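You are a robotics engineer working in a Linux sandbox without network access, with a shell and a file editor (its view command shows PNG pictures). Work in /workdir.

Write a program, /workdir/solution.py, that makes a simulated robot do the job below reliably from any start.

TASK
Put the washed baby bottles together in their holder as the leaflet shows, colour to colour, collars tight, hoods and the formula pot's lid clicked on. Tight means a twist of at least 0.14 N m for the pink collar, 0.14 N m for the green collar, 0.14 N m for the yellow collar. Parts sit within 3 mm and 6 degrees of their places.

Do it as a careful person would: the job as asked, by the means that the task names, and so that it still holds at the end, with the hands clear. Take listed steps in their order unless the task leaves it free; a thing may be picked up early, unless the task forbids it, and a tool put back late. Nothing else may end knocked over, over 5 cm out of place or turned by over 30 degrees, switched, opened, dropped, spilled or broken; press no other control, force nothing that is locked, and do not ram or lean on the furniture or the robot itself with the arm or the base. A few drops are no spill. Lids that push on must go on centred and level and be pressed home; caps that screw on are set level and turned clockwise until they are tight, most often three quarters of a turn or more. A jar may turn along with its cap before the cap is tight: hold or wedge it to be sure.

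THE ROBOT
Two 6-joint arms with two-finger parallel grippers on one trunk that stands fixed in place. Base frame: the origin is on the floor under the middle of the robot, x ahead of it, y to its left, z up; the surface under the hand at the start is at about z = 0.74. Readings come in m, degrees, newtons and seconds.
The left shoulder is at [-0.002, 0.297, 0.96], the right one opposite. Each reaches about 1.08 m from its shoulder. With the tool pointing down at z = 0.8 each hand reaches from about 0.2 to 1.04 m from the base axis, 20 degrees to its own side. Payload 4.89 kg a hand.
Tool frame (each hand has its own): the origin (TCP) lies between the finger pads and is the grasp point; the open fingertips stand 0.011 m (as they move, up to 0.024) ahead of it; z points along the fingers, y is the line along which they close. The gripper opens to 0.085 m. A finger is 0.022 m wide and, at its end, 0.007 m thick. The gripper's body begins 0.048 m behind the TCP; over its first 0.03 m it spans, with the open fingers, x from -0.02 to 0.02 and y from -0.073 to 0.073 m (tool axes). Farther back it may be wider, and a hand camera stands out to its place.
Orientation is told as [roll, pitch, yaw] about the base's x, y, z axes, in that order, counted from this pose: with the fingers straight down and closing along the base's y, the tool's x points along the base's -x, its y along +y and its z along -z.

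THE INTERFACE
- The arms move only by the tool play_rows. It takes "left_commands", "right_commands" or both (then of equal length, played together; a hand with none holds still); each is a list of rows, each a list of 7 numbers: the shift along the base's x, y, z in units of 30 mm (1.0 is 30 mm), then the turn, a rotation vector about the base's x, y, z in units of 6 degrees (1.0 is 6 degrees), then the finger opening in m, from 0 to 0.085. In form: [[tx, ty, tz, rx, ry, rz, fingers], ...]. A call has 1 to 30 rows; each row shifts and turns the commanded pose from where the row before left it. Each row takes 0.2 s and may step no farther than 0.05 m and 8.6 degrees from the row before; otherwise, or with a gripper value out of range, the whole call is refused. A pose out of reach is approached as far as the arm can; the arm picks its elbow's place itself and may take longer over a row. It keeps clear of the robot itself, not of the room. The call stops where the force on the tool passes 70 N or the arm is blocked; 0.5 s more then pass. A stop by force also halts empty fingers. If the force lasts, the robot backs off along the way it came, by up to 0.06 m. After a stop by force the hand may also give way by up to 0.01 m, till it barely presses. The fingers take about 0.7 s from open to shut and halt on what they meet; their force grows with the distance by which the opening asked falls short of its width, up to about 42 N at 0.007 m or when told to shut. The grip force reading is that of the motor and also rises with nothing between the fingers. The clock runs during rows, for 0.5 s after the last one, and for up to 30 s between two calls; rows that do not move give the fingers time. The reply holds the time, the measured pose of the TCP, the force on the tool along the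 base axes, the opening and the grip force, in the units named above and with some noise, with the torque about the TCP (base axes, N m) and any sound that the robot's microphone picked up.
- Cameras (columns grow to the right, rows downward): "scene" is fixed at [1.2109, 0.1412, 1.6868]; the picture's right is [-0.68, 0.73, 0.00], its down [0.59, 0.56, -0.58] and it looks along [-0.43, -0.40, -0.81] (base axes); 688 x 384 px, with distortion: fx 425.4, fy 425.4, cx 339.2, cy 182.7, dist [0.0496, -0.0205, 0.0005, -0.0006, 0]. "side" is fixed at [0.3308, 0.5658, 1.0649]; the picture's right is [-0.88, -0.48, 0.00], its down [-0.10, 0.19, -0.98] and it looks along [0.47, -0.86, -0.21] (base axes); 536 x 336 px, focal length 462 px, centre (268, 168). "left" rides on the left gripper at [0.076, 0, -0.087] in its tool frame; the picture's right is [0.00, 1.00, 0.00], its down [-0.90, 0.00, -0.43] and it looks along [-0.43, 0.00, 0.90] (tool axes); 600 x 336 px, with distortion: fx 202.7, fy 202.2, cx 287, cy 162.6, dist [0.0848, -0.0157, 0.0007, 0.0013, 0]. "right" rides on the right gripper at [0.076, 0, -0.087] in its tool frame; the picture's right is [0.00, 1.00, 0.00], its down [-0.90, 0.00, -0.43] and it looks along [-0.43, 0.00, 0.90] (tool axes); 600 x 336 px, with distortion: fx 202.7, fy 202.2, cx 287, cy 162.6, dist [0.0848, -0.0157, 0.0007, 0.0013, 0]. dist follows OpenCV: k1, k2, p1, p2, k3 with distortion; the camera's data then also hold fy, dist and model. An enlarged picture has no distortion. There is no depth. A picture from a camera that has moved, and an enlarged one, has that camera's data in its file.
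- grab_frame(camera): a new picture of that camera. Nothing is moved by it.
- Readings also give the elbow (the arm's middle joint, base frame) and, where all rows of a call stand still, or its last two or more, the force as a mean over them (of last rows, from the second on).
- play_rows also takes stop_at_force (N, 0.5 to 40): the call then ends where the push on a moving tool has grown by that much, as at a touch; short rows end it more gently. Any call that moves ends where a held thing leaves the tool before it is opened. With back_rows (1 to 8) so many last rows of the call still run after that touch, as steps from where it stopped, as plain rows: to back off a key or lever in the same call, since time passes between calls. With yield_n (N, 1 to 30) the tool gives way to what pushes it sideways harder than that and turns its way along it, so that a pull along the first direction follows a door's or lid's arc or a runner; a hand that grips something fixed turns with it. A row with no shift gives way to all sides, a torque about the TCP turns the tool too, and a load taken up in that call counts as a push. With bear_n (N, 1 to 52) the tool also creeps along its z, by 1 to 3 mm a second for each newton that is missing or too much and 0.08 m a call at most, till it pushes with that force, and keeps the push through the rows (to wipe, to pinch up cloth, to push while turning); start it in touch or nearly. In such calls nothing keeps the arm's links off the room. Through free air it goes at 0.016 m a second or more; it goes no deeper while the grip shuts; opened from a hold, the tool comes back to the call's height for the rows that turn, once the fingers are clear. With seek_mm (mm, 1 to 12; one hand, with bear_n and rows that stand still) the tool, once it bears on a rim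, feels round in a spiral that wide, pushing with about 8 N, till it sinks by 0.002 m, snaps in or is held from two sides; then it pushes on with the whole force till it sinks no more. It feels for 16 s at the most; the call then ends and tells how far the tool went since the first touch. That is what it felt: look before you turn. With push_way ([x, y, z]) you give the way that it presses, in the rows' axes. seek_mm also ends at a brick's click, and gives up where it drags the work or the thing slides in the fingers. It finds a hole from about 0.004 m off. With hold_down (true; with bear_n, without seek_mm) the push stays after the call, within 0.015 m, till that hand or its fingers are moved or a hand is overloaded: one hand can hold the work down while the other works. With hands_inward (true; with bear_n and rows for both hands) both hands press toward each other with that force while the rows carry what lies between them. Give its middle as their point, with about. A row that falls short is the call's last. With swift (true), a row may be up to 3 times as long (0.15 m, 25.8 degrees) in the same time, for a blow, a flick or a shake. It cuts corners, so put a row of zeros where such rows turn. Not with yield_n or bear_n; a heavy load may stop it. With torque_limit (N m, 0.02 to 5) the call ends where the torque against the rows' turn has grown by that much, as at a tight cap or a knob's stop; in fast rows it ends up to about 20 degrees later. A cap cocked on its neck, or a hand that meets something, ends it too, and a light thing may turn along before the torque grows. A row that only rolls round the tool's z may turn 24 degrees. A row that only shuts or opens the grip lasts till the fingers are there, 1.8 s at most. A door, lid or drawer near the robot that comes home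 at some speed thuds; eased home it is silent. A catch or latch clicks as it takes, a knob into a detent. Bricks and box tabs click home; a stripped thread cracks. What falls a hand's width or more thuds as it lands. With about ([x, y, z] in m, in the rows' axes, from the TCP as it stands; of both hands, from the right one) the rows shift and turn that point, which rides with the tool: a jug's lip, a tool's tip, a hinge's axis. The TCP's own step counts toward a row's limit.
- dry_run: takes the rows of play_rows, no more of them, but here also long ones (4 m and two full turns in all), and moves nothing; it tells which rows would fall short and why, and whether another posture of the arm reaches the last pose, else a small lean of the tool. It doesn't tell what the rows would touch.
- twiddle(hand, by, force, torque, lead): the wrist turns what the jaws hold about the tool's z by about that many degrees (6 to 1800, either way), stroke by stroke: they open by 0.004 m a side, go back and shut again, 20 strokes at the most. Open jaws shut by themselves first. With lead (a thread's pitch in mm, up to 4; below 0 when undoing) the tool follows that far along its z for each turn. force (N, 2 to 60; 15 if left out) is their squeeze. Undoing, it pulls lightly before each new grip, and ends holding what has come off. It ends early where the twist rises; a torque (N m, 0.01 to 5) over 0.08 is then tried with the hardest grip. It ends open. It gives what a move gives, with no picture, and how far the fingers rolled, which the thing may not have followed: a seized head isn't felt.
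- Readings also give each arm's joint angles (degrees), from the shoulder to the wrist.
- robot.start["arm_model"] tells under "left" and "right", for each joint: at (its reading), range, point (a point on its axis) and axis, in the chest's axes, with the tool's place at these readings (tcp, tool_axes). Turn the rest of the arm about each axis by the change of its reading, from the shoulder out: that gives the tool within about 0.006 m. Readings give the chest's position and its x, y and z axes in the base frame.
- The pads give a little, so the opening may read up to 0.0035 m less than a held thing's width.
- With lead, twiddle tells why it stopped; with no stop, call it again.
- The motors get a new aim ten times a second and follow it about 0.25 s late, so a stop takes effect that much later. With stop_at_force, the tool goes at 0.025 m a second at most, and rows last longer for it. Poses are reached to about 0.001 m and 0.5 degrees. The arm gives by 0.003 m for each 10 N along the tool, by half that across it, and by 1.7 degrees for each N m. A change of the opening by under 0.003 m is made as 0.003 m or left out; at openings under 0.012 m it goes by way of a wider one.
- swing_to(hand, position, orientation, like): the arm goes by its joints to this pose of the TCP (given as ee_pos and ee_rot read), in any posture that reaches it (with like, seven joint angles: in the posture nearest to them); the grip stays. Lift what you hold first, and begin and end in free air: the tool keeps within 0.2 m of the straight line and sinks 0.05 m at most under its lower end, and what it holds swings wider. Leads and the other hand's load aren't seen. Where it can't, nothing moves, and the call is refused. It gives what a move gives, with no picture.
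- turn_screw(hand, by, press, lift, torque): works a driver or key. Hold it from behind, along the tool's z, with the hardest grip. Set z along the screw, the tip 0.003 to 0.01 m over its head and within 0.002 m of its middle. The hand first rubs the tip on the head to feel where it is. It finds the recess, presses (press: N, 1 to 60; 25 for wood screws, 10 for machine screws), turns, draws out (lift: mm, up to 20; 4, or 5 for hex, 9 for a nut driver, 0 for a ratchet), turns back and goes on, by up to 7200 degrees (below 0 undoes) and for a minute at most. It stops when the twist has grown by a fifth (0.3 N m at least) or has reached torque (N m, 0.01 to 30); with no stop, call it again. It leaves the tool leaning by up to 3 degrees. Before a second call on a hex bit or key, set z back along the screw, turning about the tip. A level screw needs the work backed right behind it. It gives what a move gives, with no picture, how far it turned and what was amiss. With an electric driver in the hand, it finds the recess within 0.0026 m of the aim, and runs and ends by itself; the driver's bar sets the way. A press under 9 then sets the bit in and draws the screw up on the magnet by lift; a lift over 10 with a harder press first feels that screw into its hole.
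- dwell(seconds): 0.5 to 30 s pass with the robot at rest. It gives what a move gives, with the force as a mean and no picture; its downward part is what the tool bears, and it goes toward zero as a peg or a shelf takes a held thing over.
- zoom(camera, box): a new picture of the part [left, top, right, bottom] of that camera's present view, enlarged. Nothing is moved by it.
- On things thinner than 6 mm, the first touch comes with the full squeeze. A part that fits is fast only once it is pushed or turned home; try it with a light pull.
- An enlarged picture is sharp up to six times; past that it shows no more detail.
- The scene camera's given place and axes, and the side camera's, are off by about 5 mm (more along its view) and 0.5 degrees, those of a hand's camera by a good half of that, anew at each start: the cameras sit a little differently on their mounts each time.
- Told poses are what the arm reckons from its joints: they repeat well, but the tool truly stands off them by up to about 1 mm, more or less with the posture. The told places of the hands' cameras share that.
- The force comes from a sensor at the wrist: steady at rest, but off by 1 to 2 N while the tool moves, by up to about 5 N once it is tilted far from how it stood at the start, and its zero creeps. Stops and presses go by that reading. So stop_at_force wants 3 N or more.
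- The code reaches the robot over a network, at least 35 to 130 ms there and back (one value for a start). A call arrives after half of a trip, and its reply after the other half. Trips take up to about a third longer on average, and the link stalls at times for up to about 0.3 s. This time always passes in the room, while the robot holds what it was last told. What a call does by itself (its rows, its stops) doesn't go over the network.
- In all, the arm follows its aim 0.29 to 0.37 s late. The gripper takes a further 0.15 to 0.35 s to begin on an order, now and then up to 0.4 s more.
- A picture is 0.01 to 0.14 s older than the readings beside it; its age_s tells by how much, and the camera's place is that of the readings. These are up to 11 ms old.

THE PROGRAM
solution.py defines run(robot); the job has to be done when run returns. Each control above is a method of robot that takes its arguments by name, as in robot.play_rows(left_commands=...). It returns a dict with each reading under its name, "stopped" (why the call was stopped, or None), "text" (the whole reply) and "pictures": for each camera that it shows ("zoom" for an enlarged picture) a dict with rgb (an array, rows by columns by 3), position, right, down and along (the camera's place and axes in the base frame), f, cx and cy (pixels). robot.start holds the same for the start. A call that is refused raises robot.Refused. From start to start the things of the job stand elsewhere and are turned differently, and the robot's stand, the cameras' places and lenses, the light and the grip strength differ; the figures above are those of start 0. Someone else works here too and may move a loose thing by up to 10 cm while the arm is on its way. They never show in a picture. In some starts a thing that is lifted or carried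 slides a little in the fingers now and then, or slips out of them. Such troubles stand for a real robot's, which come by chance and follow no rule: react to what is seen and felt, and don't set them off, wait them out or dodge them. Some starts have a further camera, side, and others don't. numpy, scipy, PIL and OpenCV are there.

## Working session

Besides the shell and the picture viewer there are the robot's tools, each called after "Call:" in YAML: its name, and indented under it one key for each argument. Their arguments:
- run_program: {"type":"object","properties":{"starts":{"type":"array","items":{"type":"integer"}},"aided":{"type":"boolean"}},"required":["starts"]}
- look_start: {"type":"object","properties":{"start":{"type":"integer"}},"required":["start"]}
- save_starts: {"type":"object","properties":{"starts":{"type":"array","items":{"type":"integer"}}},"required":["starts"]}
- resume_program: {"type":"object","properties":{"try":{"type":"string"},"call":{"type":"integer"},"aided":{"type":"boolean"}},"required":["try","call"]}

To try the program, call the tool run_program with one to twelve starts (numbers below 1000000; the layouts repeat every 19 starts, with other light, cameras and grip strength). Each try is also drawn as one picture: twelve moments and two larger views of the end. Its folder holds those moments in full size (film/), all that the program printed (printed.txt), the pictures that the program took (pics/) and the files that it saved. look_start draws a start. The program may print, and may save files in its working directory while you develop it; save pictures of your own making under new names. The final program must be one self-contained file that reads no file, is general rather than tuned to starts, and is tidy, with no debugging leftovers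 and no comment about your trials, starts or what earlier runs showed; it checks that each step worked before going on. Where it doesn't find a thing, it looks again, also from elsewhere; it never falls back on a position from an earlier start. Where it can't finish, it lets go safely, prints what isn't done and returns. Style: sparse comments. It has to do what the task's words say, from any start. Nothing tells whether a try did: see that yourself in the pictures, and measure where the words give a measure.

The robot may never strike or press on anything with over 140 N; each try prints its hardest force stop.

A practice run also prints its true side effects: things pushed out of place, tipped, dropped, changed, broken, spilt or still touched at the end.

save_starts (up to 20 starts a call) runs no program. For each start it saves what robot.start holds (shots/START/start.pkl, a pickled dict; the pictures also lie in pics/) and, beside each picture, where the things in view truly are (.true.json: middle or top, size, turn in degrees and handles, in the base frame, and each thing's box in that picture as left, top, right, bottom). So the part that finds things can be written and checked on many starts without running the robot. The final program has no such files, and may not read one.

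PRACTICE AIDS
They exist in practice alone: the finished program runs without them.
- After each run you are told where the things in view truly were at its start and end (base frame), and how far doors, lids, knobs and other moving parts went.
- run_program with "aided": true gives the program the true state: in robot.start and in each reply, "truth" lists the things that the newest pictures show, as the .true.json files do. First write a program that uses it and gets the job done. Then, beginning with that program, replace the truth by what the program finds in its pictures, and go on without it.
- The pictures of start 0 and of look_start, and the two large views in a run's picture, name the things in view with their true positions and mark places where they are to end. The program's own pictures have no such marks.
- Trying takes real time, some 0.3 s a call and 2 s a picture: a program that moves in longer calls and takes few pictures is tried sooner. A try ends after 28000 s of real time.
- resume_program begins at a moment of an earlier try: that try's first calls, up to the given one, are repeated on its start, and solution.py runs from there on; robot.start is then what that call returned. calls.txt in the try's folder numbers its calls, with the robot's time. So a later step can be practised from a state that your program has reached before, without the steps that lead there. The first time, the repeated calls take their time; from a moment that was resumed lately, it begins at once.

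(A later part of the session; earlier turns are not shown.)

```bash
cd /workdir && cat src/c.py
```

```text
# ---------------------------------------------------------------- what is where

def resting_tilts(kind, fallen):
    if kind == 'tube':
        return [LYING[kind], 95, 0] + [180] * fallen
    return [0] + [LYING.get(kind, 90)] * fallen


class World:
    def __init__(self, holder):
        self.holder = self.room = holder
        self.rack = None
        self.loose, self.fitted, self.disproved = [], {}, []
        self.furnish([LEAFLET_FEET[0]] * len(LEAFLETS))

    def furnish(self, leaflet_feet):
        self.furniture = [box(self.room, *sizes) for sizes in WALLS + CLUTTER] + [
            box(self.room @ pose([x, 0, 0], rot(1, LEAFLET_LEAN)), 0, 0.14, y0, y1, LEAFLET_LENGTH)
            for x, (y0, y1) in zip(leaflet_feet, LEAFLETS)]

    def seat(self, kind, well):
        foot = apply(self.holder, np.array([[0, WELLS[well], SEATS[kind]]]))[0]
        under = self.fitted.get((CARRIERS.get(kind), well))
        if under:
            foot[:2] = under.foot[:2]
        return Part(kind, OWN_COLOURS.get(kind, well), foot)

    def move_holder(self, holder):
        move = holder @ np.linalg.inv(self.holder)
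        self.holder, self.fitted = holder, {step: part.carried(move) for step, part in self.fitted.items()}

    def stack(self, well):
        return [part for (_, where), part in self.fitted.items() if where == well]

    def fixtures(self):
        return self.furniture + self.blocks()

    def blocks(self):
        return [(T, size * [0.5, 0.5, 1]) for T, size in ((self.rack, RACK), (self.holder, HOLDER)) if T is not None]

    def solids(self, but=()):
        parts = [part for part in self.loose + list(self.fitted.values()) if part not in but]
        return self.fixtures() + [solid for part in parts for solid in part.solids()]

    def on_table(self, points, margin=0.0):
        local = ((points - self.room[:3, 3]) @ self.room[:3, :3])[..., :2]
        return ((local > TABLE_EDGES[0] + margin) & (local < TABLE_EDGES[1] - margin)).all(-1)

    def possible(self, part):
        if sum(other.kind == part.kind and norm(other.middle - part.middle) < 0.03 for other in self.disproved) > 1:
            return False
        if part.kind == 'tube':
            propped = gap(part.at(np.linspace(0, 0.06, 7)[:, None]), self.solids()).min() < 0.015
            return self.on_table(part.middle) and gap(part.at(0.08), self.fixtures()) > 0 and (propped or part.tilt < 1.5)
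        return self.on_table(part.middle) and gap(np.append(part.middle[:2], TABLE + 0.01), self.fixtures()) > 0.005

    def in_sight(self, eye, point):
        line = point + np.linspace(0.03, 0.7, 40)[:, None] * (eye[..., None, :] - point)
        return gap(line, self.fixtures()).min(-1) > 0

    def support(self, views, part, least_share=0.55):
        """How well the part shows in the views that can see its place (None if none can), and those views."""
        scores, weights, seeing = [], [], []
        for view in views:
            score, share, _ = match(view, part)
            if share > least_share and self.in_sight(view.eye, part.at(0.8 * part.length)):
                scores.append(score)
                weights.append(share ** 3 / view.pixel(part.middle))
                seeing.append(view)
        return np.average(scores, weights=weights) if scores else None, seeing

    def guesses(self, view, wanted, fallen):
        for kind, colour in wanted:
            _, _, stats, centres = cv2.connectedComponentsWithStats(view.masks[colour] * view.unexplained)
            for (_, _, width, height, area), centre in zip(stats[1:], centres[1:]):
                if area < 30 or area * view.pixel(view.onto(centre, TABLE)) ** 2 < 0.0003:
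                    continue
                tried = []
                for tilt in resting_tilts(kind, fallen):
                    spot = view.onto(centre, resting(kind, colour, np.zeros(3), tilt).middle[2])
                    if not self.on_table(spot, -0.03) or gap(spot, self.fixtures()) < -0.025:
                        continue
                    for heading in np.radians(np.arange(0, 360, 15) if tilt % 180 else [0]):
                        part = resting(kind, colour, spot, tilt, heading)
                        if kind == 'tube':
                            part = part.copy(view.onto(centre, part.at(0.068)[2]) - part.at(0.068))
                        score, share, part = match(view, part, int(max(width, height, 0.05 / view.pixel(spot)) / 3))
                        tried.append((score * share ** 0.5, part))
                tried.sort(key=lambda t: -t[0])
                for score, part in tried[:3]:
                    if score > max(0.3, tried[0][0] - 0.08):
                        part = match(view, part, 5)[2]
                        if self.possible(part) and self.in_sight(view.eye, part.at(0.8 * part.length)):
                            yield fit_resting([view], part)[0] if abs(part.axis[2]) < 0.9 else part

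    def observe(self, views):
        """Brings the list of loose parts up to date with these views, and returns the parts that they show."""
        for view in views:
            view.segment()
            for block in self.blocks():
                view.hide(*block)
            view.hide(*box(self.room, *TAP_BOARD), set(COLOURS) - {'amber'})
            view.explain([*self.fitted.values(), *rings(self.holder)])
        needed = Counter((kind, OWN_COLOURS.get(kind, well)) for kind, well in STEPS if (kind, well) not in self.fitted)
        found = []

        def missing(others=()):
            return sorted(needed - Counter((part.kind, part.colour) for part in found + list(others)))

        def unseen(least=0.35):
            left = [(part, self.support(views, part)[0]) for part in self.loose if not touching(part, found)]
            return [part for part, score in left if (part.kind, part.colour) in missing() and (score is None or score > least)]

        def keep(part):
            found.append(part)
            for view in views:
                view.explain([part])

        def accept(guesses, enough, least_fit):
            rated = []
            for guess in guesses:
                score, seeing = self.support(views, guess)
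                if seeing and score > enough:
                    part, share = fit_resting(seeing, guess)
                    part.certainty = score
                    if share >= least_fit:
                        rated.append((score + share - 0.3 * (part.kind != 'tube' and abs(part.axis[2]) < 0.9), guess, part))
            for _, guess, part in sorted(rated, key=lambda r: -r[0]):
                if touching(guess, found) or (self.support(views, guess)[0] or 0) < enough:
                    continue
                if (part.kind, part.colour) in missing(p for p in unseen() if norm(p.middle - part.middle) > 0.13):
                    keep(part)

        def accept_glimpsed(parts):
            for part in parts:
                seeing = self.support(views, part, 0.2)[1]
                part, share = fit_resting(seeing, part) if seeing else (part, 0)
                score = self.support(seeing, part, 0.2)[0] or 0
                if score + 2 * share > 1.7 and (part.kind, part.colour) in missing():
                    part.certainty = score
                    keep(part)

        accept(self.loose, 0.75, 0.6)
        accept_glimpsed(unseen(1))
        for view in views:
            accept(list(self.guesses(view, missing(), False)), 0.75, 0.6)
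        wanted = missing(unseen(1))
        guesses = [guess for view, fallen in product(views, (False, True)) for guess in self.guesses(view, wanted, fallen)]
        accept(self.loose + guesses, 0.5, 0.1)
        accept_glimpsed(unseen())
        self.loose = found + unseen()
        return found


def touching(part, others):
    points = part.at(np.linspace(0.2, 0.8, 4)[:, None] * part.length)
    return gap(points, [solid for other in others for solid in other.solids()]).min() < 0.006


# ---------------------------------------------------------------- planning

SPINS = np.radians(np.arange(0, 360, 10))
SLANTS = np.radians(np.arange(-180, 180, 5))
PAD_SPHERES, FINGER_SPHERES = 8, 16
# How far over its seat a part meets the work on its way down.
ENTRIES = {'bottle': 0.027, 'tube': 0.08, 'teat': 0.038, 'collar': 0.052, 'hood': 0.041, 'pot': 0.027, 'lid': 0.038}
LEAN = np.radians(10)
# The clearance wanted round the hand's somewhat roomy model, and the least that will do.
MARGINS = (0.003, -0.002)
PARKED = {'right': pose([0.38, -0.34, 1.13], tool_axes(0)), 'left': pose([0.36, 0.64, 1.13], tool_axes(0.5))}

# A way to hold a part, with the slants that it allows; side is -1 where the part's foot points up, and skew is
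# the angle by which the closing fingers have to swing the part round.
Bite = namedtuple('Bite', 'reach width opening slants side skew', defaults=(SLANTS, 1, 0.0))
Plan = namedtuple('Plan', 'hand part bite slant grasp goal place fits cost')
# Two more ways to get a vent tube out of a tight spot: by its stem, or by the faces of its flange.
STEM_BITES = [Bite(reach, 0.008, 0.021, SLANTS[np.abs(SLANTS) > 1.2]) for reach in (0.042, 0.028)]
PINCH = Bite(0.0815, 0.003, 0.018, np.array([0, np.pi]))
PINCHES = [PINCH._replace(skew=skew) for skew in np.radians([0, 10, -10, 20, -20])]


def bites(part, any_way=False):
    reach, width = BITES[part.kind]
    ways = [Bite(reach, width, max(width, 2 * part.radius) + slack) for slack in (0.02, 0.009)]
    if part.axis[2] < -0.7:
        return [bite._replace(reach=part.length - reach, side=-1) for bite in ways]
    return [ways[0], *STEM_BITES, ways[1], *PINCHES] if any_way and part.kind == 'tube' else ways


def hold(bite, spin, slant):
    """The tool's pose in the frame of a part that it holds, slanted against the part's axis."""
    slant = np.asarray(slant, float)
    if bite.width == PINCH.width:
        R = rot(2, spin) @ rot(0, np.pi / 2 + bite.skew) @ rot(2, slant)
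        return pose(bite.reach * UP - (0.0138 + fingertip(bite.width)) * R[..., 2], R)
    sin, cos = np.sin(slant), np.cos(slant)
    contact = np.stack([0.006 * bite.side * sin, 0 * sin, fingertip(bite.width) - 0.007 + 0 * sin], -1)
    lead = 0.007 * np.abs(cos) + (0.011 - 0.006 * np.abs(sin)) * np.abs(sin)
    R = tool_axes(spin, slant)
    return pose((bite.reach + bite.side * lead)[..., None] * UP - np.einsum('...ij,...j->...i', R, contact), R)


def end_on(part, slant):
    """Whether the camera would have a vent tube's flange in front of its stem."""
    return (part.kind == 'tube') & (slant < -0.2) & (slant > -1.2)


def standoff(part):
    """How far to draw the open hand back until it is clear of the part."""
    return max(0.03, part.length - BITES[part.kind][0]) + 0.03


def lift(part):
    return 0.08 if part.kind == 'tube' and part.axis[2] > 0.9 else 0.03


def letting_go(bite):
    return bite._replace(opening=max(bite.opening - 0.008, bite.width + 0.009), skew=0.0)


def settled(part):
    """The part as it will rest once it is let go."""
    return resting(part.kind, part.colour, part.middle) if part.tilt < 1 else part


class Planner:
    def __init__(self, world, joints):
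        self.world, self.joints = world, joints
        self.least, self.random = MARGINS[0], np.random.default_rng(0)

    def obstacles(self, hand, but=(), parked=True):
        other = 'left' if hand == 'right' else 'right'
        T, centres, _ = forward(other, inverse(other, PARKED[other]) if parked else self.joints(other))
        centres = [centres[k] for k in (1, 2, 4, 5, 9)] + [backed(T, d)[:3, 3] for d in (0.04, 0.12)]
        return self.world.solids(but) + [(pose(c), np.array([0.14, 0.13])) for c in centres] + \
            [(pose([0, 0, 0]), np.array([0.2, 0.6, 0.81]))]

    def spheres(self, hand, q, opening, load=None):
        T, centres, radii = forward(hand, q)
        spheres = gripper_spheres(opening) if load is None else np.r_[gripper_spheres(opening), load]
        return np.concatenate([apply(T, spheres[:, :3]), centres], -2), np.r_[spheres[:, 3], radii]

    def room_for(self, hand, poses, opening, work=()):
        """The least clearance over the first axis of poses. Only the fingers may come close to the work."""
        q = inverse(hand, poses)
        room = np.full(poses.shape[1:-2], -1.0)
        reached = np.isfinite(q).all((0, -1))
        if reached.any():
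            centres, radii = self.spheres(hand, q[:, reached], opening)
            free = gap(centres, self.obstacles(hand, work)) - radii
            free[..., PAD_SPHERES:] = np.minimum(free, centres[..., 2] - radii - TABLE)[..., PAD_SPHERES:]
            close = gap(centres, [solid for part in work for solid in part.solids()]) - radii
            free[..., FINGER_SPHERES:] = np.minimum(free, 2 * close + 0.006)[..., FINGER_SPHERES:]
            room[reached] = free.min((0, -1))
        return room, q[0]

    def ways(self, hand, part, bite, slants, rise, work):
        """The cost, the wrist's roll and the pose for each slant and spin of the hand round a part."""
        T = part.frame @ hold(bite, SPINS, slants[:, None])
        tips = np.array([(x, y * (bite.opening / 2 + 0.007), fingertip(bite.width)) for x in (-0.011, 0.011) for y in (-1, 1)])
        sunk = np.maximum(TABLE + 0.0015 - apply(T, tips)[..., 2].min(-1), 0)
        T, steep = shifted(T, sunk[..., None] * UP), np.arccos(-T[..., 2, 2].clip(-1, 1))
        fair = (np.abs(T[..., 2, 1]) < 0.51) & (steep < np.radians(63)) & (sunk < 0.0025)
        room, q = np.full(fair.shape, -1.0), np.zeros(fair.shape + (6,))
        if fair.any():
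            P = T[fair]
            path = [P, backed(P, standoff(part) / 2), backed(P, standoff(part)), shifted(P, UP * rise)]
            room[fair], q[fair] = self.room_for(hand, np.stack(path), bite.opening, work)
        crowding = np.where(room > self.least, 1.5 * np.maximum(0, 1 - room / 0.02) ** 2, np.inf)
        return crowding + 4 * steep ** 2 + 2 * steep + 6 * T[..., 2, 1] ** 2, np.nan_to_num(q[..., 5]), T

    def plan(self, hand, part, bite, goals, steepest=np.pi, stack=None):
        """The best way to take the part and put it at the first goal that allows one."""
        slants = bite.slants[np.abs(bite.slants) <= steepest + 1e-6]
        before, roll, T = self.ways(hand, part, bite, slants, lift(part), [part])
        usable = np.isfinite(before).any(1)
        before, roll, T, slants = before[usable], roll[usable], T[usable], slants[usable]
        before += 0.03 * np.abs(roll - self.joints(hand)[5])
        before[end_on(part, slants)] += 3
        rise, work = 0.03 + (0 if stack is None else ENTRIES[part.kind]), [part] + (stack or [])
        for goal in goals if usable.any() else ():
            after, roll_after, P = self.ways(hand, goal, letting_go(bite), slants, rise, work)
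            total = before[:, :, None] + after[:, None, :] + 0.03 * np.abs(roll[:, :, None] - roll_after[:, None, :])
            if stack and part.kind == 'collar':
                total = before[:, :, None] + after[:, None, :] + 0.06 * (roll_after[:, None, :] + np.pi)
            k, i, j = np.unravel_index(np.argmin(total), total.shape)
            if np.isfinite(total[k, i, j]):
                return Plan(hand, part, bite, slants[k], T[k, i], goal, P[k, j], stack is not None, total[k, i, j])
        return None

    def putting_down(self, plan, well):
        """The plan changed so that the part, which is in the hand, goes onto the table."""
        for goal in chain(self.free_places(plan.part, well), [plan.part]):
            cost, roll, T = (a[0] for a in self.ways(plan.hand, goal, letting_go(plan.bite), np.array([plan.slant]), 0.03, []))
            cost += 0.03 * np.abs(roll - self.joints(plan.hand)[5])
            if np.isfinite(cost.min()):
                return plan._replace(goal=goal, place=T[np.argmin(cost)], fits=False)
        raise Trouble('there is no place to put the part down')

    def fitting(self, part, well):
        """How the right hand can bring the part straight to its seat."""
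        steepest = np.radians(55 if part.kind == 'tube' else 15)
        goals, stack = [self.world.seat(part.kind, well)], self.world.stack(well)
        return first(self.plan('right', part, bite, goals, steepest, stack) for bite in bites(part))

    def open_spots(self, part):
        """Places on the table with room round them, handiest first."""
        x, y = np.meshgrid(np.arange(0.36, 0.92, 0.02), np.arange(-0.5, 0.2, 0.02))
        spots = np.c_[x.ravel(), y.ravel(), np.full(x.size, TABLE + 0.01)]
        spots = spots[self.world.on_table(spots, 0.07)]
        room = gap(spots, self.world.solids([part]))
        merit = np.where(room > 0.045, np.minimum(room, 0.09) - 0.08 * norm(spots[:, :2] - [0.58, -0.15]), -np.inf)
        while np.isfinite(merit.max()):
            spot = spots[np.argmax(merit)]
            merit[norm(spots - spot) < 0.05] = -np.inf
            yield spot

    def handy(self, part, well):
        """Whether the right hand could fit the part from where it rests, or else set it upright."""
        if part.kind != 'tube' and part.tilt > 1:
            goals = [resting(part.kind, part.colour, part.middle, tilt, part.heading) for tilt in (0, RIGHTING[part.kind])]
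            return self.plan('right', part, bites(part)[0], goals) is not None
        plan = self.fitting(part, well)
        return plan is not None and not end_on(part, plan.slant)

    def free_places(self, part, well):
        """Ways to set the part down that bring it a step nearer to being fitted."""
        kind, lying = part.kind, LYING.get(part.kind, 90)
        tilts = [lying] if kind == 'tube' or part.axis[2] < -0.7 else [0, RIGHTING[kind], lying] if part.tilt > 1 else [0]
        spots, solids = list(islice(self.open_spots(part), 10)), self.world.solids([part])
        for tilt, spot in product(tilts, spots):
            if tilt == lying or self.handy(resting(kind, part.colour, spot), well):
                for heading in np.radians((180, 135, 225, 90, 270, 45, 315, 0) if tilt else [0]):
                    goal = resting(kind, part.colour, spot, tilt, heading)
                    clear = gap(apply(goal.frame, goal.spheres()[:, :3]), solids).min() > 0.025
                    if clear and (tilt != lying or self.handy(goal, well)):
                        yield goal

    def staging(self, part, well):
        """How either hand can set the part down where it is easier to take."""
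        return first(self.plan(hand, part, bite, self.free_places(part, well)) for bite in bites(part, True) for hand in MIRROR)

    def graspable(self, part, loose, fitted):
        """Whether a hand could get at the part if these others were about."""
        world = copy(self.world)
        world.loose, world.fitted = loose, fitted
        ways = Planner(world, self.joints).ways
        return any(np.isfinite(ways(hand, part, bite, bite.slants, lift(part), [part])[0]).any()
                   for hand in MIRROR for bite in bites(part, True))

    def best(self, parts, well):
        """The best way to fit one of the parts, or else to move it or what hems it in to a handier place."""
        for self.least in MARGINS:
            plans = [plan for plan in (self.fitting(part, well) for part in parts) if plan]
            plan = min(plans, key=lambda p: p.cost) if plans else first(self.staging(part, well) for part in parts)
            if plan:
                return plan
        for part in parts:
            near = [other for other in self.world.loose if other is not part and norm(other.middle - part.middle) < 0.16]
            if self.graspable(part, [], self.world.fitted) and not self.graspable(part, near, self.world.fitted):
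                plan = first(self.staging(other, well) for other in sorted(near, key=lambda o: norm(o.middle - part.middle)))
                if plan:
                    return plan
        raise Trouble('there is no way to take the part')

    def leaned(self, T, collar, angle):
        """The pose T after its bottle has been leaned in the well, towards the shoulder."""
        axis = np.cross(UP, SHOULDER - collar.foot)
        return turned(T, turn(angle * axis / norm(axis)), np.append(collar.foot[:2], TABLE + 0.019))

    def stroke(self, collar, work):
        """A long clockwise stroke round a collar, at a small slant: its first pose and its length."""
        bite, angles, options = bites(collar)[1], np.radians(np.arange(0, 360, 5)), []
        for slant in np.radians([0, 5, -5, 10, -10, 15, -15]):
            upright = pose(collar.foot) @ hold(bite, -angles, slant + 0 * angles)
            path = [shifted(upright, UP * 0.012), upright, backed(upright, 0.055), [self.leaned(T, collar, LEAN) for T in upright]]
            free = self.room_for('right', np.array(path), bite.opening + 0.002, work)[0] > 0.003
            runs = [np.argmin(np.r_[np.roll(free, -k), False]) - 1 for k in range(len(free))]
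            if max(runs) * angles[1] > np.radians(35):
                options.append((min(max(runs) * angles[1], 1.8) - 3 * abs(slant), upright[np.argmax(runs)], max(runs) * angles[1]))
        if not options:
            raise Trouble('there is no room to turn the collar')
        return max(options, key=lambda option: option[0])[1:]

    def pressing(self, point, opening, work):
        """A pose in which the fingertips rest round the point."""
        slants, spins = (a.ravel() for a in np.meshgrid(np.radians(np.arange(-20, 21, 4)), SPINS))
        R = tool_axes(spins, slants)
        tips = np.c_[0.011 * np.sign(slants.round(3)), 0 * slants, 0 * slants + fingertip(opening)]
        T = pose(point - np.einsum('nij,nj->ni', R, tips), R)
        room, q = self.room_for('right', np.stack([T, shifted(T, UP * 0.05)]), opening, work)
        cost = np.where(room > 0.003, 20 * np.abs(slants) + np.abs(q[:, 5] - self.joints('right')[5]) / 6, np.inf)
        if np.isinf(cost.min()):
            raise Trouble('there is no room to press the part')
        return T[np.argmin(cost)]

    def viewpoint(self, hand, point, distance, yaw):
        """A pose from which the hand's camera shows the point clear of the fingers and the fixtures."""
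        turns, slants = np.meshgrid(np.radians(np.arange(-90, 91, 15)), np.radians(np.arange(-30, 51, 5)))
        R = tool_axes(yaw + turns.ravel(), slants.ravel())
        eyes = point - distance * R @ [-0.19, 0, 0.98]
        T = pose(eyes - R @ CAMERA, R)
        cost = np.where(self.room_for(hand, T[None], 0.085)[0] > 0.03, (np.abs(turns) + 2 * np.abs(slants + 0.04)).ravel(), np.inf)
        cost += 3 * ~self.world.in_sight(eyes, point + 0.005 * UP)
        return T[np.argmin(cost)] if np.isfinite(cost.min()) else None

    def route(self, hand, goal, opening, load=None):
        """Joint angles along a free way to the goal pose, high over the table between its ends."""
        start, end = self.joints(hand), inverse(hand, goal)
        if np.isnan(end).any():
            raise Trouble('a pose is out of reach')
        solids, widening = self.obstacles(hand, parked=False), 0.2

        def measure(q):
            centres, radii = self.spheres(hand, q, opening, load)
            return (gap(centres, solids) - radii).min(-1), (centres[..., 2] - radii).min(-1) - TABLE, centres[:, 0]

        end_room, end_height, end_tips = measure(np.array([start, end]))

        def free(a, b):
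            room, height, tips = measure(np.linspace(a, b, int(np.abs(b - a).max() / 0.03) + 2))
            away = tips[:, None] - end_tips
            wanted = np.minimum(0.025, (np.minimum(end_room, 0.7 * end_room) - 0.001 + widening * norm(away)).min(1))
            high = np.minimum(0.125, (end_height - 0.012 + norm(away[..., :2])).min(1))
            return (room > wanted).all() and (height > high).all()

        def stations(q, scatter):
            T = forward(hand, q)[0]
            inward = (SHOULDER * MIRROR[hand] + 0.15 * MIRROR[hand] * [0, 1, 0] - T[:3, 3]) * [1, 1, 0]
            poses = [shifted(T, UP * up + inward / norm(inward) * back)
                     for up in (0.05, 0.11, 0.18) for back in (0, 0.06, 0.16)] + [backed(T, 0.07), backed(T, 0.15)]
            options = [*inverse(hand, np.array(poses)), *np.clip(q + self.random.normal(0, 0.25, (scatter, 6)), *JOINT_RANGE)]
            return [q, *islice((p for p in options if np.isfinite(p).all() and free(q, p)), 14)]

        if free(start, end):
            return [start, end]
        homes = [np.append(inverse(hand, pose([x, y * MIRROR[hand][1], 1.08], tool_axes(0)))[:5], roll)
                 for x, y in ((0.5, -0.25), (0.65, -0.2)) for roll in (start[5], end[5])]
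        for scatter, widening in ((0, 0.2), (300, 0.08), (600, 0.0)):
            early, late, known = stations(start, scatter), stations(end, scatter), {}
            for middles in ([[]], [[h] for h in homes] + [homes[:2], homes[2:]]):
                paths = [[start, a, *m, b, end] for a in early for b in late for m in middles]
                paths.sort(key=lambda p: np.abs(np.diff(p, axis=0) * [1, 1, 0.7, 0.3, 0.3, 0.1]).sum())
                for path in paths[:400]:
                    legs = [(a, b, a.tobytes() + b.tobytes()) for a, b in zip(path[1:-2], path[2:-1])]
                    if all(known[key] if key in known else known.setdefault(key, free(a, b)) for a, b, key in legs):
                        return path
        raise Trouble('there is no free way for the arm')


def first(options):
    return next((option for option in options if option is not None), None)
```

```bash
cd /workdir && sed -n 1,330p src/d.py
```

```text
# ---------------------------------------------------------------- moving

class Arm:
    def __init__(self, robot, readings, hand):
        self.robot, self.readings, self.hand = robot, readings, hand
        self.opening, self.mount, self.calibrated, self.white = 0.085, np.eye(4), False, None
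        self.held, self.heard, self.idle_force = None, '', np.zeros(3)

    def read(self, name):
        return np.array(self.readings[f'{self.hand}_{name}'], float)

    @property
    def pose(self):
        R = Rotation.from_euler('xyz', self.read('ee_rot'), degrees=True).as_matrix()
        return pose(self.read('ee_pos'), R @ tool_axes(0))

    @property
    def joints(self):
        return np.radians(np.delete(self.read('joint angles'), 2))

    def load(self):
        """Spheres round the held part, in the tool frame."""
        if self.held is None:
            return None
        spheres = self.held.spheres()
        return np.c_[apply(self.held.frame, spheres[:, :3]), spheres[:, 3]]

    def play(self, poses=(), opening=None, rest=1, step=0.045, **options):
        """Goes through the poses and rests for some rows. Returns why it stopped early, or None."""
        self.opening = self.opening if opening is None else float(opening)
        rows, last = [], self.pose
        for T in poses:
            shift, spin = between(last, T)
            n = int(max(norm(shift) / step, np.degrees(norm(spin)) / 8.3)) + 1
            rows += [np.r_[shift / n / 0.03, np.degrees(spin) / n / 6, self.opening].tolist()] * n
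            last = T
        rows += [[0.0] * 6 + [self.opening]] * rest
        for first in range(0, len(rows), 30):
            try:
                reply = self.robot.play_rows(**{self.hand + '_commands': rows[first:first + 30]}, **options)
            except self.robot.Refused as refusal:
                raise Trouble(f'a move was refused: {refusal}')
            self.readings.update(reply)
            self.heard += ' '.join(line for line in reply['text'].splitlines() if line.startswith('heard'))
            if reply['stopped']:
                if self.held and 'left the tool' in reply['stopped']:
                    self.held = None
                    raise Trouble('the part slipped out of the fingers')
                return reply['stopped']
        return None

    def off(self, T):
        shift, spin = between(self.pose, T)
        return max(norm(shift), 0.08 * norm(spin))

    def go(self, poses, opening=None, **options):
        """Like play, but the hand has to get there."""
        stopped = self.play(poses, opening, **options)
        if not stopped and 0.006 < self.off(poses[-1]) < 0.04:
            note('  short of aim', 1000 * (self.pose - poses[-1])[:3, 3])
            stopped = self.play(poses[-1:], step=0.01)
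        if stopped or self.off(poses[-1]) > 0.012:
            raise Trouble(f'the {self.hand} arm did not get there: {stopped}')

    def follow(self, path, opening=None):
        poses = []
        for a, b in zip(path[:-1], path[1:]):
            if np.abs(b - a).max() > 1e-4:
                fine = forward(self.hand, np.linspace(a, b, 200))[0]
                shifts = norm(np.diff(fine[:, :3, 3], axis=0))
                spins = norm(rotvec(fine[1:, :3, :3] @ fine[:-1, :3, :3].transpose(0, 2, 1)))
                rows = np.cumsum(np.maximum(shifts / 0.04, np.degrees(spins) / 7.8))
                marks = np.linspace(0, rows[-1], int(rows[-1]) + 2)[1:]
                poses += list(fine[np.minimum(np.searchsorted(rows, marks) + 1, 199)]) + [fine[-1]]
        if poses:
            self.go(poses, opening)

    def settle(self, T):
        for _ in range(3):
            if self.off(T) < 0.0004:
                break
            self.go([T])

    def grip(self, opening=0.0):
        if self.play(opening=opening):
            self.play()

    def lower(self, T, past=0.002):
        """Goes straight down to the pose T, or till it touches. Returns how far above T it stays."""
        self.idle_force = self.read('force')
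        self.play([shifted(T, -UP * past)], step=0.003, stop_at_force=4)
        return self.above(T)

    def press(self, force, poses=(), rest=4, way=-UP, **options):
        self.play(poses, rest=rest, bear_n=force, push_way=way.tolist(), **options)

    def clicked(self):
        return 'snap' in self.heard or 'click' in self.heard

    def above(self, T):
        return self.pose[2, 3] - T[2, 3]

    def ease(self):
        """Takes the push off what is under the hand."""
        push = self.read('force')[2] - self.idle_force[2]
        if push > 3:
            self.play([shifted(self.pose, UP * 0.0003 * (push - 1))], rest=0)

    def look(self):
        reply = self.robot.grab_frame(camera=self.hand)
        view = View(reply['pictures'][self.hand], self.mount, self.white)
        self.white = view.white
        spheres = gripper_spheres(float(np.clip(self.read('gripper_width'), 0, 0.085)))[:-6]
        view.cover(apply(self.pose, spheres[:, :3]), spheres[:, 3] + 0.001)
        return view


# ---------------------------------------------------------------- the job

# Places to look at for loose parts, counted from the holder's middle, each with the camera's heading.
SURVEY = [(-0.2, -0.15, 0), (-0.03, -0.27, -90), (0.12, -0.22, -15), (0.12, 0.22, 15), (-0.03, 0.28, 75), (-0.2, 0.17, 15)]
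LOOKOUTS = [('left', PARKED['left']), ('right', PARKED['right']), ('right', pose([0.6, -0.15, 1.13], tool_axes(0)))]
# The thread's pitch, the turn that runs a collar down it, the small turns after that, and the twist sought.
PITCH, FREE_RUN, NUDGE, TIGHT = 0.003, np.radians(600), np.radians(6), 0.21
# The length at the foot of a fitted part that does not show.
SUNK = {'bottle': 0.035, 'pot': 0.03, 'tube': 0.08}
# How far over its seat a part may come to rest: when it has gone in, and when it is only caught on an edge.
LANDINGS = {'bottle': (0.012, 0.035), 'tube': (0.025, 0.025), 'collar': (0.0085, 0.023), 'hood': (0.0045, 0.014),
            'pot': (0.012, 0.035), 'lid': (0.0035, 0.012)}
# Finger openings for a teat: to carry it, to leave it round enough to centre itself, and to let it drop.
TEAT_FIRM, TEAT_LIGHT, TEAT_FREE = 0.0195, 0.0228, 0.029
TEAT_SEARCH = 0.0022 * np.array([(0, 0, 0), (1, 0, 0), (-1, 0, 0), (0, 1, 0), (0, -1, 0), (1, 1, 0), (-1, -1, 0),
                                 (1, -1, 0), (-1, 1, 0)])
# How far, along and about the tool's axes, the parts that are not held rigidly may sit off in the fingers.
PLAY_IN_FINGERS = {'tube': [0.001, 0.0001, 0.001, 0.03, 0.03, 0.03], 'teat': [0.0002, 0.0012, 0.0006, 0.03, 0.002, 0.001]}
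HOPS = (0.0015, 0.0015, 0.0013, 0.0011, 0.001, 0.0008, 0.0008, 0.0012)
SNAPPING = ('hood', 'lid')
ATTEMPTS = 12


class Job:
    def __init__(self, robot):
        self.robot, readings = robot, dict(robot.start)
        self.arms = {hand: Arm(robot, readings, hand) for hand in MIRROR}
        self.right, self.active = self.arms['right'], self.arms['left']
        self.world = self.planner = self.plan = self.lost_at = None
        self.done = set()

    def travel(self, arm, T, opening=None):
        if self.active is not arm:
            self.travel(self.active, PARKED[self.active.hand])
            self.active = arm
        widest = max(opening or 0, arm.read('gripper_width'))
        arm.follow(self.planner.route(arm.hand, T, min(widest, 0.085), arm.load()), opening)

    def look_at(self, point, distance, yaw, hands=('right',)):
        for farther, hand in product((0, 0.05, 0.11), hands):
            T = self.planner.viewpoint(hand, point, distance + farther, np.radians(yaw))
            if T is not None:
                self.travel(self.arms[hand], T, 0.085)
                return self.arms[hand].look()
        raise Trouble('a place cannot be looked at')

    def spot(self):
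        """Finds the holder roughly, if need be with the arms out of the way."""
        views, lookouts = [View(picture) for picture in self.robot.start['pictures'].values()], list(LOOKOUTS)
        while True:
            holder, score = spot_holder(views)
            note('spot', holder[:2, 3], score)
            if score > 0.55:
                return holder
            if not lookouts:
                raise Trouble('the holder is nowhere to be seen')
            hand, T = lookouts.pop(0)
            self.arms[hand].go([T])
            views += [self.arms[hand].look(), View(self.robot.grab_frame(camera='scene')['pictures']['scene'])]

    def calibrate(self, arm):
        """Learns from the holder's rings how the arm's camera sits on the hand, and returns the views taken."""
        world, leading, arm.calibrated = self.world, arm is self.right, True
        for _ in range(3):
            views = []
            for y, distance, yaw in ((0, 0.33, 0), (0.03, 0.2, -80), (-0.03, 0.2, 80), (0, 0.22, 0)):
                views.append(self.look_at(apply(world.holder, np.array([[0, y, HOLDER[2]]]))[0], distance, yaw, [arm.hand]))
                if leading and len(views) == 1:
                    world.holder = spot_holder(views)[0]
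            bare = [view.without(world.fitted.values()) for view in views]
            holder, mount, share = fit_holder(bare, world.holder, np.eye(4), find_holder=leading, find_mount=True)
            note('holder', arm.hand, holder[:2, 3], share, mount[:3, 3], rotvec(mount[:3, :3]))
            if share > (0.8 if leading else 0.5):
                world.holder, arm.mount = holder, mount
                for view in views:
                    view.remount(mount)
                return views
        raise Trouble('the holder cannot be measured')

    def prepare(self):
        world = self.world = World(self.spot())
        self.planner = Planner(world, lambda hand: self.arms[hand].joints)
        views = self.calibrate(self.right)
        world.room = world.holder
        views += self.survey()
        world.furnish([spot_leaflet(views, world.room, *ends) for ends in LEAFLETS])
        world.rack = spot_rack(views)[0]
        world.observe(views)

    def survey(self, distance=0.38, turn_by=0):
        points = apply(self.world.room, np.array(SURVEY) * [1, 1, 0])
        return [self.look_at(point, distance, yaw + turn_by, MIRROR) for point, (_, _, yaw) in zip(points, SURVEY)]

    def find(self, kind, well):
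        """The loose parts that would do. If none is known, it looks where one was lost, then all round."""
        searches = [lambda: [], lambda: [self.look_at(self.lost_at, 0.33, yaw, MIRROR) for yaw in (-40, 40)], self.survey,
                    lambda: self.survey(0.28, 60)]
        for search in searches if self.lost_at is not None else searches[:1] + searches[2:]:
            views = search()
            if views:
                self.world.observe(views)
            parts = [part for part in self.world.loose if (part.kind, part.colour) == (kind, OWN_COLOURS.get(kind, well))]
            if parts:
                return parts
        self.world.disproved.clear()
        raise Trouble('the part is nowhere to be seen')

    def approach(self, plan, replan):
        """Looks at the part from close by, and plans anew for where it is, till the hand stands ready over it."""
        for looks in range(4):
            arm, part, near = self.arms[plan.hand], plan.part, backed(plan.grasp, standoff(plan.part))
            eye = apply(near, CAMERA[None])[0]
            hidden = not all(self.world.in_sight(eye, part.at(share * part.length)) for share in (0.5, 0.8))
            hidden |= part.kind != 'tube' and steepness(eye, part) < 0.55
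            if looks and arm.off(near) < 0.012:
                arm.go([near], plan.bite.opening)
                break
            if not arm.calibrated:
                self.calibrate(arm)
            if looks or not hidden:
                self.travel(arm, near, plan.bite.opening)
            if looks == 3 or looks and hidden:
                break
            self.lost_at = part.middle
            seen = self.world.observe([self.look_at(part.middle, 0.2, 0, [arm.hand]) if hidden else arm.look()])
            same = first(p for p in seen if (p.kind, p.colour) == (part.kind, part.colour) and norm(p.middle - part.middle) < 0.03)
            if not same:
                self.world.loose = [other for other in self.world.loose if other is not part]
                self.world.disproved.append(part)
                raise Trouble('the part is not where it was')
            plan = replan(same)
            if plan is None or plan.part is not same:
                raise Trouble('the part is hemmed in')
        return plan

    def take(self, plan):
        arm, part, bite = self.arms[plan.hand], plan.part, plan.bite
        note('take', plan.hand, part.kind, part.colour, part.middle, part.certainty, versus(arm, part), 'open', bite.opening, 'slant', np.degrees(plan.slant), plan.fits, bite.skew or '')
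        arm.play([plan.grasp], step=0.005, stop_at_force=5)
        if arm.off(plan.grasp) > 0.004:
            raise Trouble('the fingers met something')
        arm.settle(plan.grasp)
        arm.grip(TEAT_FIRM if part.kind == 'teat' else 0.0)
        grasp = self.mend_pinch(arm, plan.grasp) if bite.width == PINCH.width else plan.grasp
        note('  width', arm.read('gripper_width'), arm.read('grasp_force'))
        width = TEAT_FIRM + 0.002 if part.kind == 'teat' else max(bite.width - 0.001, 0.0055)
        if abs(arm.read('gripper_width') - width) > 0.0045 or arm.read('grasp_force') < 2:
            raise Trouble('the fingers did not close on the part')
        self.world.loose.remove(part)
        swing = np.linalg.inv(hold(letting_go(bite), 0, plan.slant)) @ hold(bite, 0, plan.slant)
        self.plan, arm.held = plan, part.carried(swing @ np.linalg.inv(grasp))
        arm.go([shifted(grasp, UP * lift(part))], step=0.01, rest=0)

    def mend_pinch(self, arm, T):
        """Too deep, a pinch is on the vent tube's cone; too shallow, it misses the flange. Returns where it holds."""
        for _ in range(3):
            excess = arm.read('gripper_width') - PINCH.width
            if abs(excess) < 0.0018:
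                break
            note('  pinch', excess)
            arm.grip(PINCH.opening)
            T = backed(T, 0.0013 * np.sign(excess))
            arm.settle(T)
            arm.grip()
        return T

    def aim(self, arm, view, goal):
        """Sees how the part sits in the fingers, and gives the pose that brings it to the goal."""
        T, plan = arm.pose, self.plan
        prior = arm.held.carried(T)
        if view.filling(prior) < 0.25:
            arm.held = None
            raise Trouble('the part is not in the fingers')
        sigma = PLAY_IN_FINGERS.get(goal.kind, [0.0002, 0.00005, 0.0006, 0.001, 0.002, 0.001])
        fits = [fit([view], prior.copy(-UP * slide), sigma, T[:3, :3], plan.bite.reach, (0.004, 0.003, 0.002, 0.0012))
                for slide in (0, 0.003, 0.006, 0.009, 0.013, -0.004, -0.008)]
        part = max(fits, key=lambda f: f[1] - 15 * norm(f[0].middle - prior.middle))[0]
        note('  in hand', first(f[1] for f in fits if f[0] is part), view.filling(prior), 1000 * (part.middle - prior.middle), 'prior', versus(arm, prior), 'fit', versus(arm, part))
        arm.held = part.carried(np.linalg.inv(T))
        part = arm.held.carried(plan.place)
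        return shifted(turned(plan.place, turn(np.cross(part.axis, goal.axis)), part.foot), goal.foot - part.foot)

    def let_go(self, arm):
        arm.ease()
        T, self.lost_at, arm.held = arm.pose, arm.pose[:3, 3], None
        arm.play(opening=letting_go(self.plan.bite).opening)
        arm.go([backed(T, standoff(self.plan.part))], step=0.015)

    def set_down(self):
        plan, arm = self.plan, self.arms[self.plan.hand]
        self.travel(arm, shifted(plan.place, UP * 0.03))
        T = self.aim(arm, arm.look(), plan.goal)
        arm.go([shifted(T, UP * 0.015)])
        arm.lower(T, 0.003)
        note('  set down', plan.goal.middle, arm.above(T))
        self.world.loose.append(settled(plan.goal))
        self.let_go(arm)

    def track(self, views, guess=None):
        """Follows the holder by its rings, as it may shift under the work."""
        world, held = self.world, [self.right.held.carried(self.right.pose)] if self.right.held else []
        bare = [view.without([*world.fitted.values(), *held]) for view in views]
        holder, _, share = fit_holder(bare, world.holder if guess is None else guess, self.right.mount)
        note('  track', share, 1000 * (holder - world.holder)[:2, 3])
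        if share > 0.5:
            world.move_holder(holder)
        return share > 0.5

    def confirm(self, views, part, least_share=0.3):
        """Tells whether a part on top of its stack is there, and notes just where."""
        shown = Part(part.kind, part.colour, part.foot, hidden=SUNK.get(part.kind, 0.0))
```

```bash
cd /workdir && sed -n 330,620p src/d.py; cat t62.py; cat t42.py
```

```text
        shown = Part(part.kind, part.colour, part.foot, hidden=SUNK.get(part.kind, 0.0))
        seen, share = fit(views, shown, [0.0005, 0.0005, 0, 0, 0, 0], reaches=(0.003, 0.002, 0.0012))
        if share > 0.2 or least_share < 0.35: note('  confirm', part.kind, share, 1000 * (seen.foot - part.foot)[:2], versus(None, seen))
        if share > least_share and norm(seen.foot - part.foot) < 0.004:
            top = vent_hole(views, seen) if part.kind == 'tube' else seen.at(seen.length)
            if top is not None:
                part.move(top - UP * part.length, UP)
                if part.kind == 'tube': note('  hole', 1000 * (part.foot - seen.foot)[:2], versus(None, part))
        return share > least_share

    def insert(self, well):
        arm, kind = self.right, self.plan.part.kind
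        self.travel(arm, shifted(self.plan.place, UP * (ENTRIES[kind] + 0.03)))
        view = arm.look()
        if not self.track([view]) and kind != 'tube':
            raise Trouble('the holder is not where it was')
        if kind == 'teat' and not self.confirm([view.without([arm.held.carried(arm.pose)])], self.world.fitted['tube', well]):
            raise Trouble('the vent tube is not in its bottle')
        goal = self.world.seat(kind, well)
        T = self.aim(arm, view, goal)
        arm.go([shifted(T, UP * (ENTRIES[kind] + 0.006))])
        arm.settle(shifted(T, UP * (ENTRIES[kind] + 0.006)))
        if not (self.seat_teat(T) if kind == 'teat' else self.land(kind, T)):
            arm.go([shifted(arm.pose, UP * (ENTRIES[kind] + 0.02 - arm.above(T)))], step=0.01)
            raise Trouble('the part does not go into its place')
        if kind == 'collar':
            goal.move(np.append(arm.held.carried(arm.pose).foot[:2], goal.foot[2]), UP)
        self.world.fitted[kind, well] = goal
        self.let_go(arm)

    def finish(self, kind, well):
        """Makes fast a part that has been let go on its seat, and checks it."""
        arm, high = self.right, 0.0
        if kind == 'tube' or kind in SNAPPING and not arm.clicked():
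            high = self.tap(kind, well, 5 if kind == 'tube' else 32)
        if kind == 'collar':
            self.screw(well)
            high = self.tap(kind, well, 4, 0.033)
        if high < -0.005:
            del self.world.fitted[kind, well]
            raise Trouble('the part has come off')
        if high > (0.0015 if kind in SNAPPING else 0.003) and not (kind in SNAPPING and arm.clicked()):
            raise Trouble('the part stands too high')
        if kind in CARRIERS.values():
            view = arm.look()
            self.track([view])
            if not self.confirm([view], self.world.fitted[kind, well]) and kind != 'collar':
                raise Trouble('the part did not stay in its place')
        self.done.add((kind, well))

    def land(self, kind, T):
        """Lowers the held part onto its seat, and tells whether it got there."""
        arm, (home, caught) = self.right, LANDINGS[kind]

        def down():
            return arm.above(T) < home or arm.clicked()

        arm.play(rest=3)
        idle = arm.read('force'), arm.read('ft_torque')
        short = arm.lower(T, 0.002 if kind == 'tube' else 0.008)
        note('  lowered', short, arm.read('force') - arm.idle_force)
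        if not -0.007 < short < caught:
            return False
        for step in HOPS if kind in ('collar', *SNAPPING) else ():
            if not down():
                arm.press(7, rest=6)
            if not down():
                T = self.hop(T, step, *idle)
        for width in (3, 5):
            if not down():
                arm.press(6, seek_mm=width)
                note('  seek', arm.above(T), 1000 * (arm.pose - T)[:2, 3], (arm.readings['stopped'] or '')[30:60])
        for force in (12, 18, 23) if kind in SNAPPING and down() else ():
            if not arm.clicked():
                arm.press(force, rest=5)
                note('  pressed', arm.above(T), force, arm.heard)
        return down()

    def hop(self, T, step, idle_force, idle_torque):
        """A cap that is off centre bears on the side where its neck is. Sets it down again a step that way."""
        arm = self.right
        arm.play(rest=3)
        force = arm.read('force') - idle_force
        lever = arm.pose[:3, 3] - arm.held.carried(arm.pose).foot
        way = np.cross(UP, arm.read('ft_torque') - idle_torque + np.cross(lever, force))
        note('  hop', arm.above(T), 1000 * way[:2] / max(force[2], 1), force)
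        if force[2] > 3:
            T, height = shifted(T, step * way / (norm(way) + 1e-9)), arm.above(T) + 0.005
            arm.go([shifted(arm.pose, UP * 0.005), shifted(T, UP * height)])
            arm.lower(T, 0.008)
        return T

    def seat_teat(self, T):
        """Squeezed, a teat does not go over the vent tube: the fingers slacken, let it drop, and feel for its flange."""
        arm, level = self.right, shifted(T, UP * (self.plan.place[2, 3] - T[2, 3]))
        if arm.lower(shifted(T, UP * 0.014), 0) > 0.004:
            return False
        arm.held = None
        for k, shift in enumerate(TEAT_SEARCH):
            if k:
                arm.play([shifted(arm.pose, UP * 0.003)])
            arm.grip(TEAT_LIGHT)
            if k:
                arm.play([shifted(arm.pose, UP * (0.014 - arm.above(level))), shifted(level, shift + UP * 0.014)], step=0.003)
            arm.lower(shifted(level if k else T, shift))
            note('  lowered', arm.above(level if k else T))
            arm.ease()
            arm.play(opening=TEAT_FREE, rest=2)
            high = arm.lower(shifted(level, shift), 0.004)
            note('  flange', high + 0.002, k, arm.read('force') - arm.idle_force)
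            if high < 0.0015:
                break
        return True

    def tap(self, kind, well, force, opening=0.0):
        """Presses on a part's top with the fingertips, and returns how much too high it stands."""
        arm, part = self.right, self.world.fitted[kind, well]
        T = self.planner.pressing(part.at(part.length), opening, self.world.stack(well))
        self.travel(arm, shifted(T, UP * 0.05), opening)
        arm.go([shifted(T, UP * 0.02)])
        for options in ({}, {'seek_mm': 3}) if arm.lower(T, 0.007) > -0.005 else ():
            arm.press(force, rest=4 + force // 5, **options)
            arm.ease()
            if arm.above(T) < 0.003 or opening:
                break
        high = arm.above(T)
        note('  tap', high, kind)
        arm.go([shifted(arm.pose, UP * 0.055)], step=0.02)
        return high

    def screw(self, well):
        """Turns the collar stroke by stroke till it is tight."""
        collar = self.world.fitted['collar', well].copy(UP * PITCH * FREE_RUN / (2 * np.pi))
        arm, opening = self.right, bites(collar)[1].opening
        start, length = self.planner.stroke(collar, self.world.stack(well))
        self.travel(arm, backed(start, 0.055), opening)
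        arm.play([start], step=0.005, stop_at_force=5)
        if arm.off(start) > 0.004:
            raise Trouble('the fingers met something')
        total, tight = 0.0, 0
        while tight < 3 and total < 2 * FREE_RUN:
            arm.settle(start)
            idle = arm.read('ft_torque')
            arm.play(opening=0.0)
            if total < FREE_RUN - 0.1:
                angle = min(length, FREE_RUN - total)
                sunk = self.run_down(collar, angle)
                collar, start = collar.copy(-UP * sunk), shifted(start, -UP * sunk)
            else:
                twists = self.tighten(collar, length, idle, 3 - tight)
                angle, tight = len(twists) * NUDGE, tight + sum(twist > TIGHT for twist in twists)
            total += angle
            arm.ease()
            arm.play(opening=opening)
            arm.go([turned(start, rot(2, -a), collar.foot) for a in np.linspace(angle, 0, int(angle / 0.13) + 2)])
        arm.go([backed(start, 0.055)], step=0.015)
        if tight < 3:
            raise Trouble('the collar does not get tight')

    def run_down(self, collar, angle):
        """Turns the gripped collar down its thread, and returns how far it sank."""
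        arm = self.right
        level = arm.pose
        arm.press(7)
        top = shifted(level, UP * arm.above(level))
        arm.press(7, [shifted(turned(top, rot(2, -a), collar.foot), -UP * PITCH * a / (2 * np.pi))
                      for a in np.linspace(0, angle, int(angle / 0.13) + 2)[1:]], rest=3)
        note('  stroke', np.degrees(angle), -arm.above(top), arm.read('ft_torque'), arm.read('gripper_width'), arm.readings['stopped'])
        return np.clip(-arm.above(top), 0, 0.0005 + PITCH * angle / (2 * np.pi))

    def tighten(self, collar, length, idle, wanted):
        """Wedges the bottle in its well by leaning it, and nudges the collar on. Returns the twists felt."""
        arm, leans = self.right, np.linspace(0, LEAN, 7)[1:]
        leaned = self.planner.leaned(pose(collar.foot), collar, LEAN)
        centre, axis = leaned[:3, 3], leaned[:3, 2]
        arm.press(15, [self.planner.leaned(arm.pose, collar, a) for a in leans], way=-axis)
        twists = []
        while (len(twists) + 1) * NUDGE < min(length, 2.5) and sum(twist > TIGHT for twist in twists) < wanted:
            arm.press(15, [turned(arm.pose, turn(-axis * NUDGE * k / 3), centre) for k in (1, 2, 3)], 2, -axis)
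            twists.append((arm.read('ft_torque') - idle + np.cross(arm.pose[:3, 3] - centre, arm.read('force'))) @ axis)
        note('  twists', np.round(twists, 2))
        arm.press(8, [self.planner.leaned(arm.pose, collar, -a) for a in leans])
        return twists

    def recover(self, well):
        """Frees the hand after a step has gone wrong, and looks the holder over."""
        arm = self.active
        if arm.held is None:
            self.lost_at = np.append(arm.pose[:2, 3], TABLE)
            arm.play(opening=min(0.085, max(arm.opening, arm.read('gripper_width') + 0.01)))
            arm.play([backed(arm.pose, 0.05)], step=0.01)
        else:
            arm.play([shifted(arm.pose, UP * 0.02)], step=0.01)
            self.plan = self.planner.putting_down(self.plan, well)
            self.set_down()
        self.review()

    def review(self):
        """Follows the holder if it has shifted, and notes what has dropped into its place or come off."""
        world = self.world
        views = [self.look_at(world.holder[:3, 3] + UP * 0.08, 0.26, yaw) for yaw in (-20, 20)]
        if not self.track(views) and not self.track(views, spot_holder(views)[0]):
            raise Trouble('the holder is not where it was')
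        for well in WELLS:
            due = first(world.seat(*step) for step in STEPS if step[1] == well and step not in world.fitted)
            if due and self.confirm(views, due, 0.4):
                world.fitted[due.kind, well] = due
            for top in reversed(world.stack(well)):
                if top.kind not in OWN_COLOURS or self.confirm(views, top):
                    break
                del world.fitted[top.kind, well]
        self.done &= set(world.fitted)
        world.observe(views)

    def attempt(self, action, well, *details):
        try:
            return action(well, *details)
        except Trouble as trouble:
            print(f'At the {well} well: {trouble}.')
            note('TROUBLE', well, details, trouble)
        for _ in range(3):
            try:
                return self.recover(well)
            except Trouble as trouble:
                print(f'While putting that right: {trouble}.')
                note('TROUBLE in recovery', trouble)
        if self.active.held:
            raise Trouble('a part cannot be put down')

    def add(self, well, kind):
        def replan(part):
            wanted = (part.kind, part.colour) == (kind, OWN_COLOURS.get(kind, well))
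            return self.planner.best([part], well) if wanted else self.planner.staging(part, well)

        self.right.heard = ''
        if (kind, well) not in self.world.fitted:
            self.take(self.approach(self.planner.best(self.find(kind, well), well), replan))
            if not self.plan.fits:
                return self.set_down()
            self.right.heard = ''
            self.insert(well)
        self.finish(kind, well)

    def bring_out(self, well):
        """Moves a part that the bottles would shut in, while the way to it is still open."""
        complete = {step: self.world.seat(*step) for step in STEPS}
        plan = first(self.planner.staging(part, well) for part in self.world.loose
                     if part.kind != 'bottle' and not self.planner.graspable(part, [], complete))
        if plan:
            self.take(self.approach(plan, lambda part: self.planner.staging(part, well)))
            self.set_down()

    def work(self):
        for _ in range(3):
            self.attempt(self.bring_out, 'green')
        tries = Counter()
        while True:
            stuck = {well for kind, well in STEPS if tries[kind, well] >= ATTEMPTS and (kind, well) not in self.done}
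            step = first(step for step in STEPS if step not in self.done and step[1] not in stuck)
            if step is None:
                return
            tries[step] += 1
            checkpoint(self)
            self.attempt(self.add, *step[::-1])

    def stand_clear(self):
        """Lets down whatever is still held, and takes the hand away from the work."""
        arm = self.active
        if arm.held:
            arm.lower(shifted(arm.pose, UP * (TABLE - arm.pose[2, 3])))
            self.let_go(arm)
        if self.planner:
            self.travel(arm, PARKED[arm.hand])


def run(robot):
    job = Job(robot)
    for stages in ((job.prepare, job.work), (job.stand_clear,)):
        try:
            for stage in stages:
                stage()
        except Trouble as trouble:
            print(f'Stopping: {trouble}.')
    left = [f'{kind} in the {well} well' for kind, well in STEPS if (kind, well) not in job.done]
    print('Not done: ' + ', '.join(left) + '.' if left else 'The bottles and the pot are put together.')
from t41 import *
from t57 import pic
from collections import defaultdict
D=defaultdict(list)
for f in sorted(glob.glob('runs/03[67]*/log.txt')):
    run=f[5:-8]; w0=state('033_'+run[4:],100)
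    for l in open(f):
        if 'flipped look' in l:
            w=l.replace('[',' ').replace(']',' ').split(); k=int(w[0].split('/v')[1]); kind,col=w[3:5]; V=undump(f'{f[:-8]}/v{k}.pkl')[0]
            m=np.array(list(map(float,w[5:8]))); W=copy(w0); W.loose=[]; W.fitted={}
            D[run,kind,col].append(first(round(np.degrees(p.tilt)) for p in W.observe(V) if (p.kind,p.colour)==(kind,col) and norm(p.middle-m)<0.06))
for k,v in D.items(): print(k,v)
for run,ref,col,ns in (('035_start104','033_start28','green',(577,597,624,656,685,713,743,770,796)),('035_start111','033_start35','pink',(657,673,703,720,757,787,817,846))):
    f=sorted(glob.glob(f'runs/{run}/pics/*_right.png'))[1]; w=pic(run,int(f.split('/')[-1][:3]))[0].white; o=[]
    for n in ns:
        v,P=pic(run,n,w); W=state(ref,500); W.loose=[]; W.fitted={k:p for k,p in W.fitted.items() if k[0]!='hood'}
        o.append(first(round(np.degrees(p.tilt)) for p in W.observe([v]) if (p.kind,p.colour)==('hood',col)))
    print(run,o)
"""replays close looks before takes: is the pose class right?"""
from t41 import *
bad=n=0; tt=[]
part=int(sys.argv[1])
for i,(run,c,k,hand,kind,col) in enumerate(cases(sys.argv[2:])):
    if i%2!=part: continue
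    S=[int(f.split('/s')[-1][:-4]) for f in glob.glob(f'runs/{run}/s[0-9]*.pkl')]
    if not S or min(S)>c: continue
    w=state(run,c); V,T,held,tr=undump(f'runs/{run}/v{k}.pkl'); t0=time.time()
    F=w.observe(V); tt.append(time.time()-t0)
    if not any((p.kind,p.colour)==(kind,col) and norm(p.middle-T[:3,3])<0.16 for p in F): print(run,k,'MISSED',kind,col)
    for p in F:
        ts=[t for t in things(tr) if NAMES.get(t['name'])==(p.kind,p.colour)]
        n+=1
        if not ts and p.kind=='lid': continue
        if not ts: print(run,k,p.kind,p.colour,'no truth',round(float(p.certainty),2)); continue
        t=min(ts,key=lambda t:norm(np.array(t['centre'])-p.middle)); e=norm(np.array(t['centre'])-p.middle)
        if e>0.012 or abs(t['tilt']-np.degrees(p.tilt))>20: bad+=1; print(run,k,p.kind,p.colour,'err %.0f'%(1000*e),'tilt',round(np.degrees(p.tilt)),t['tilt'],round(float(p.certainty),2),'TARGET'*((p.kind,p.colour)==(kind,col)),flush=True)
print(bad,n,np.percentile(tt,[50,90,100]))
```

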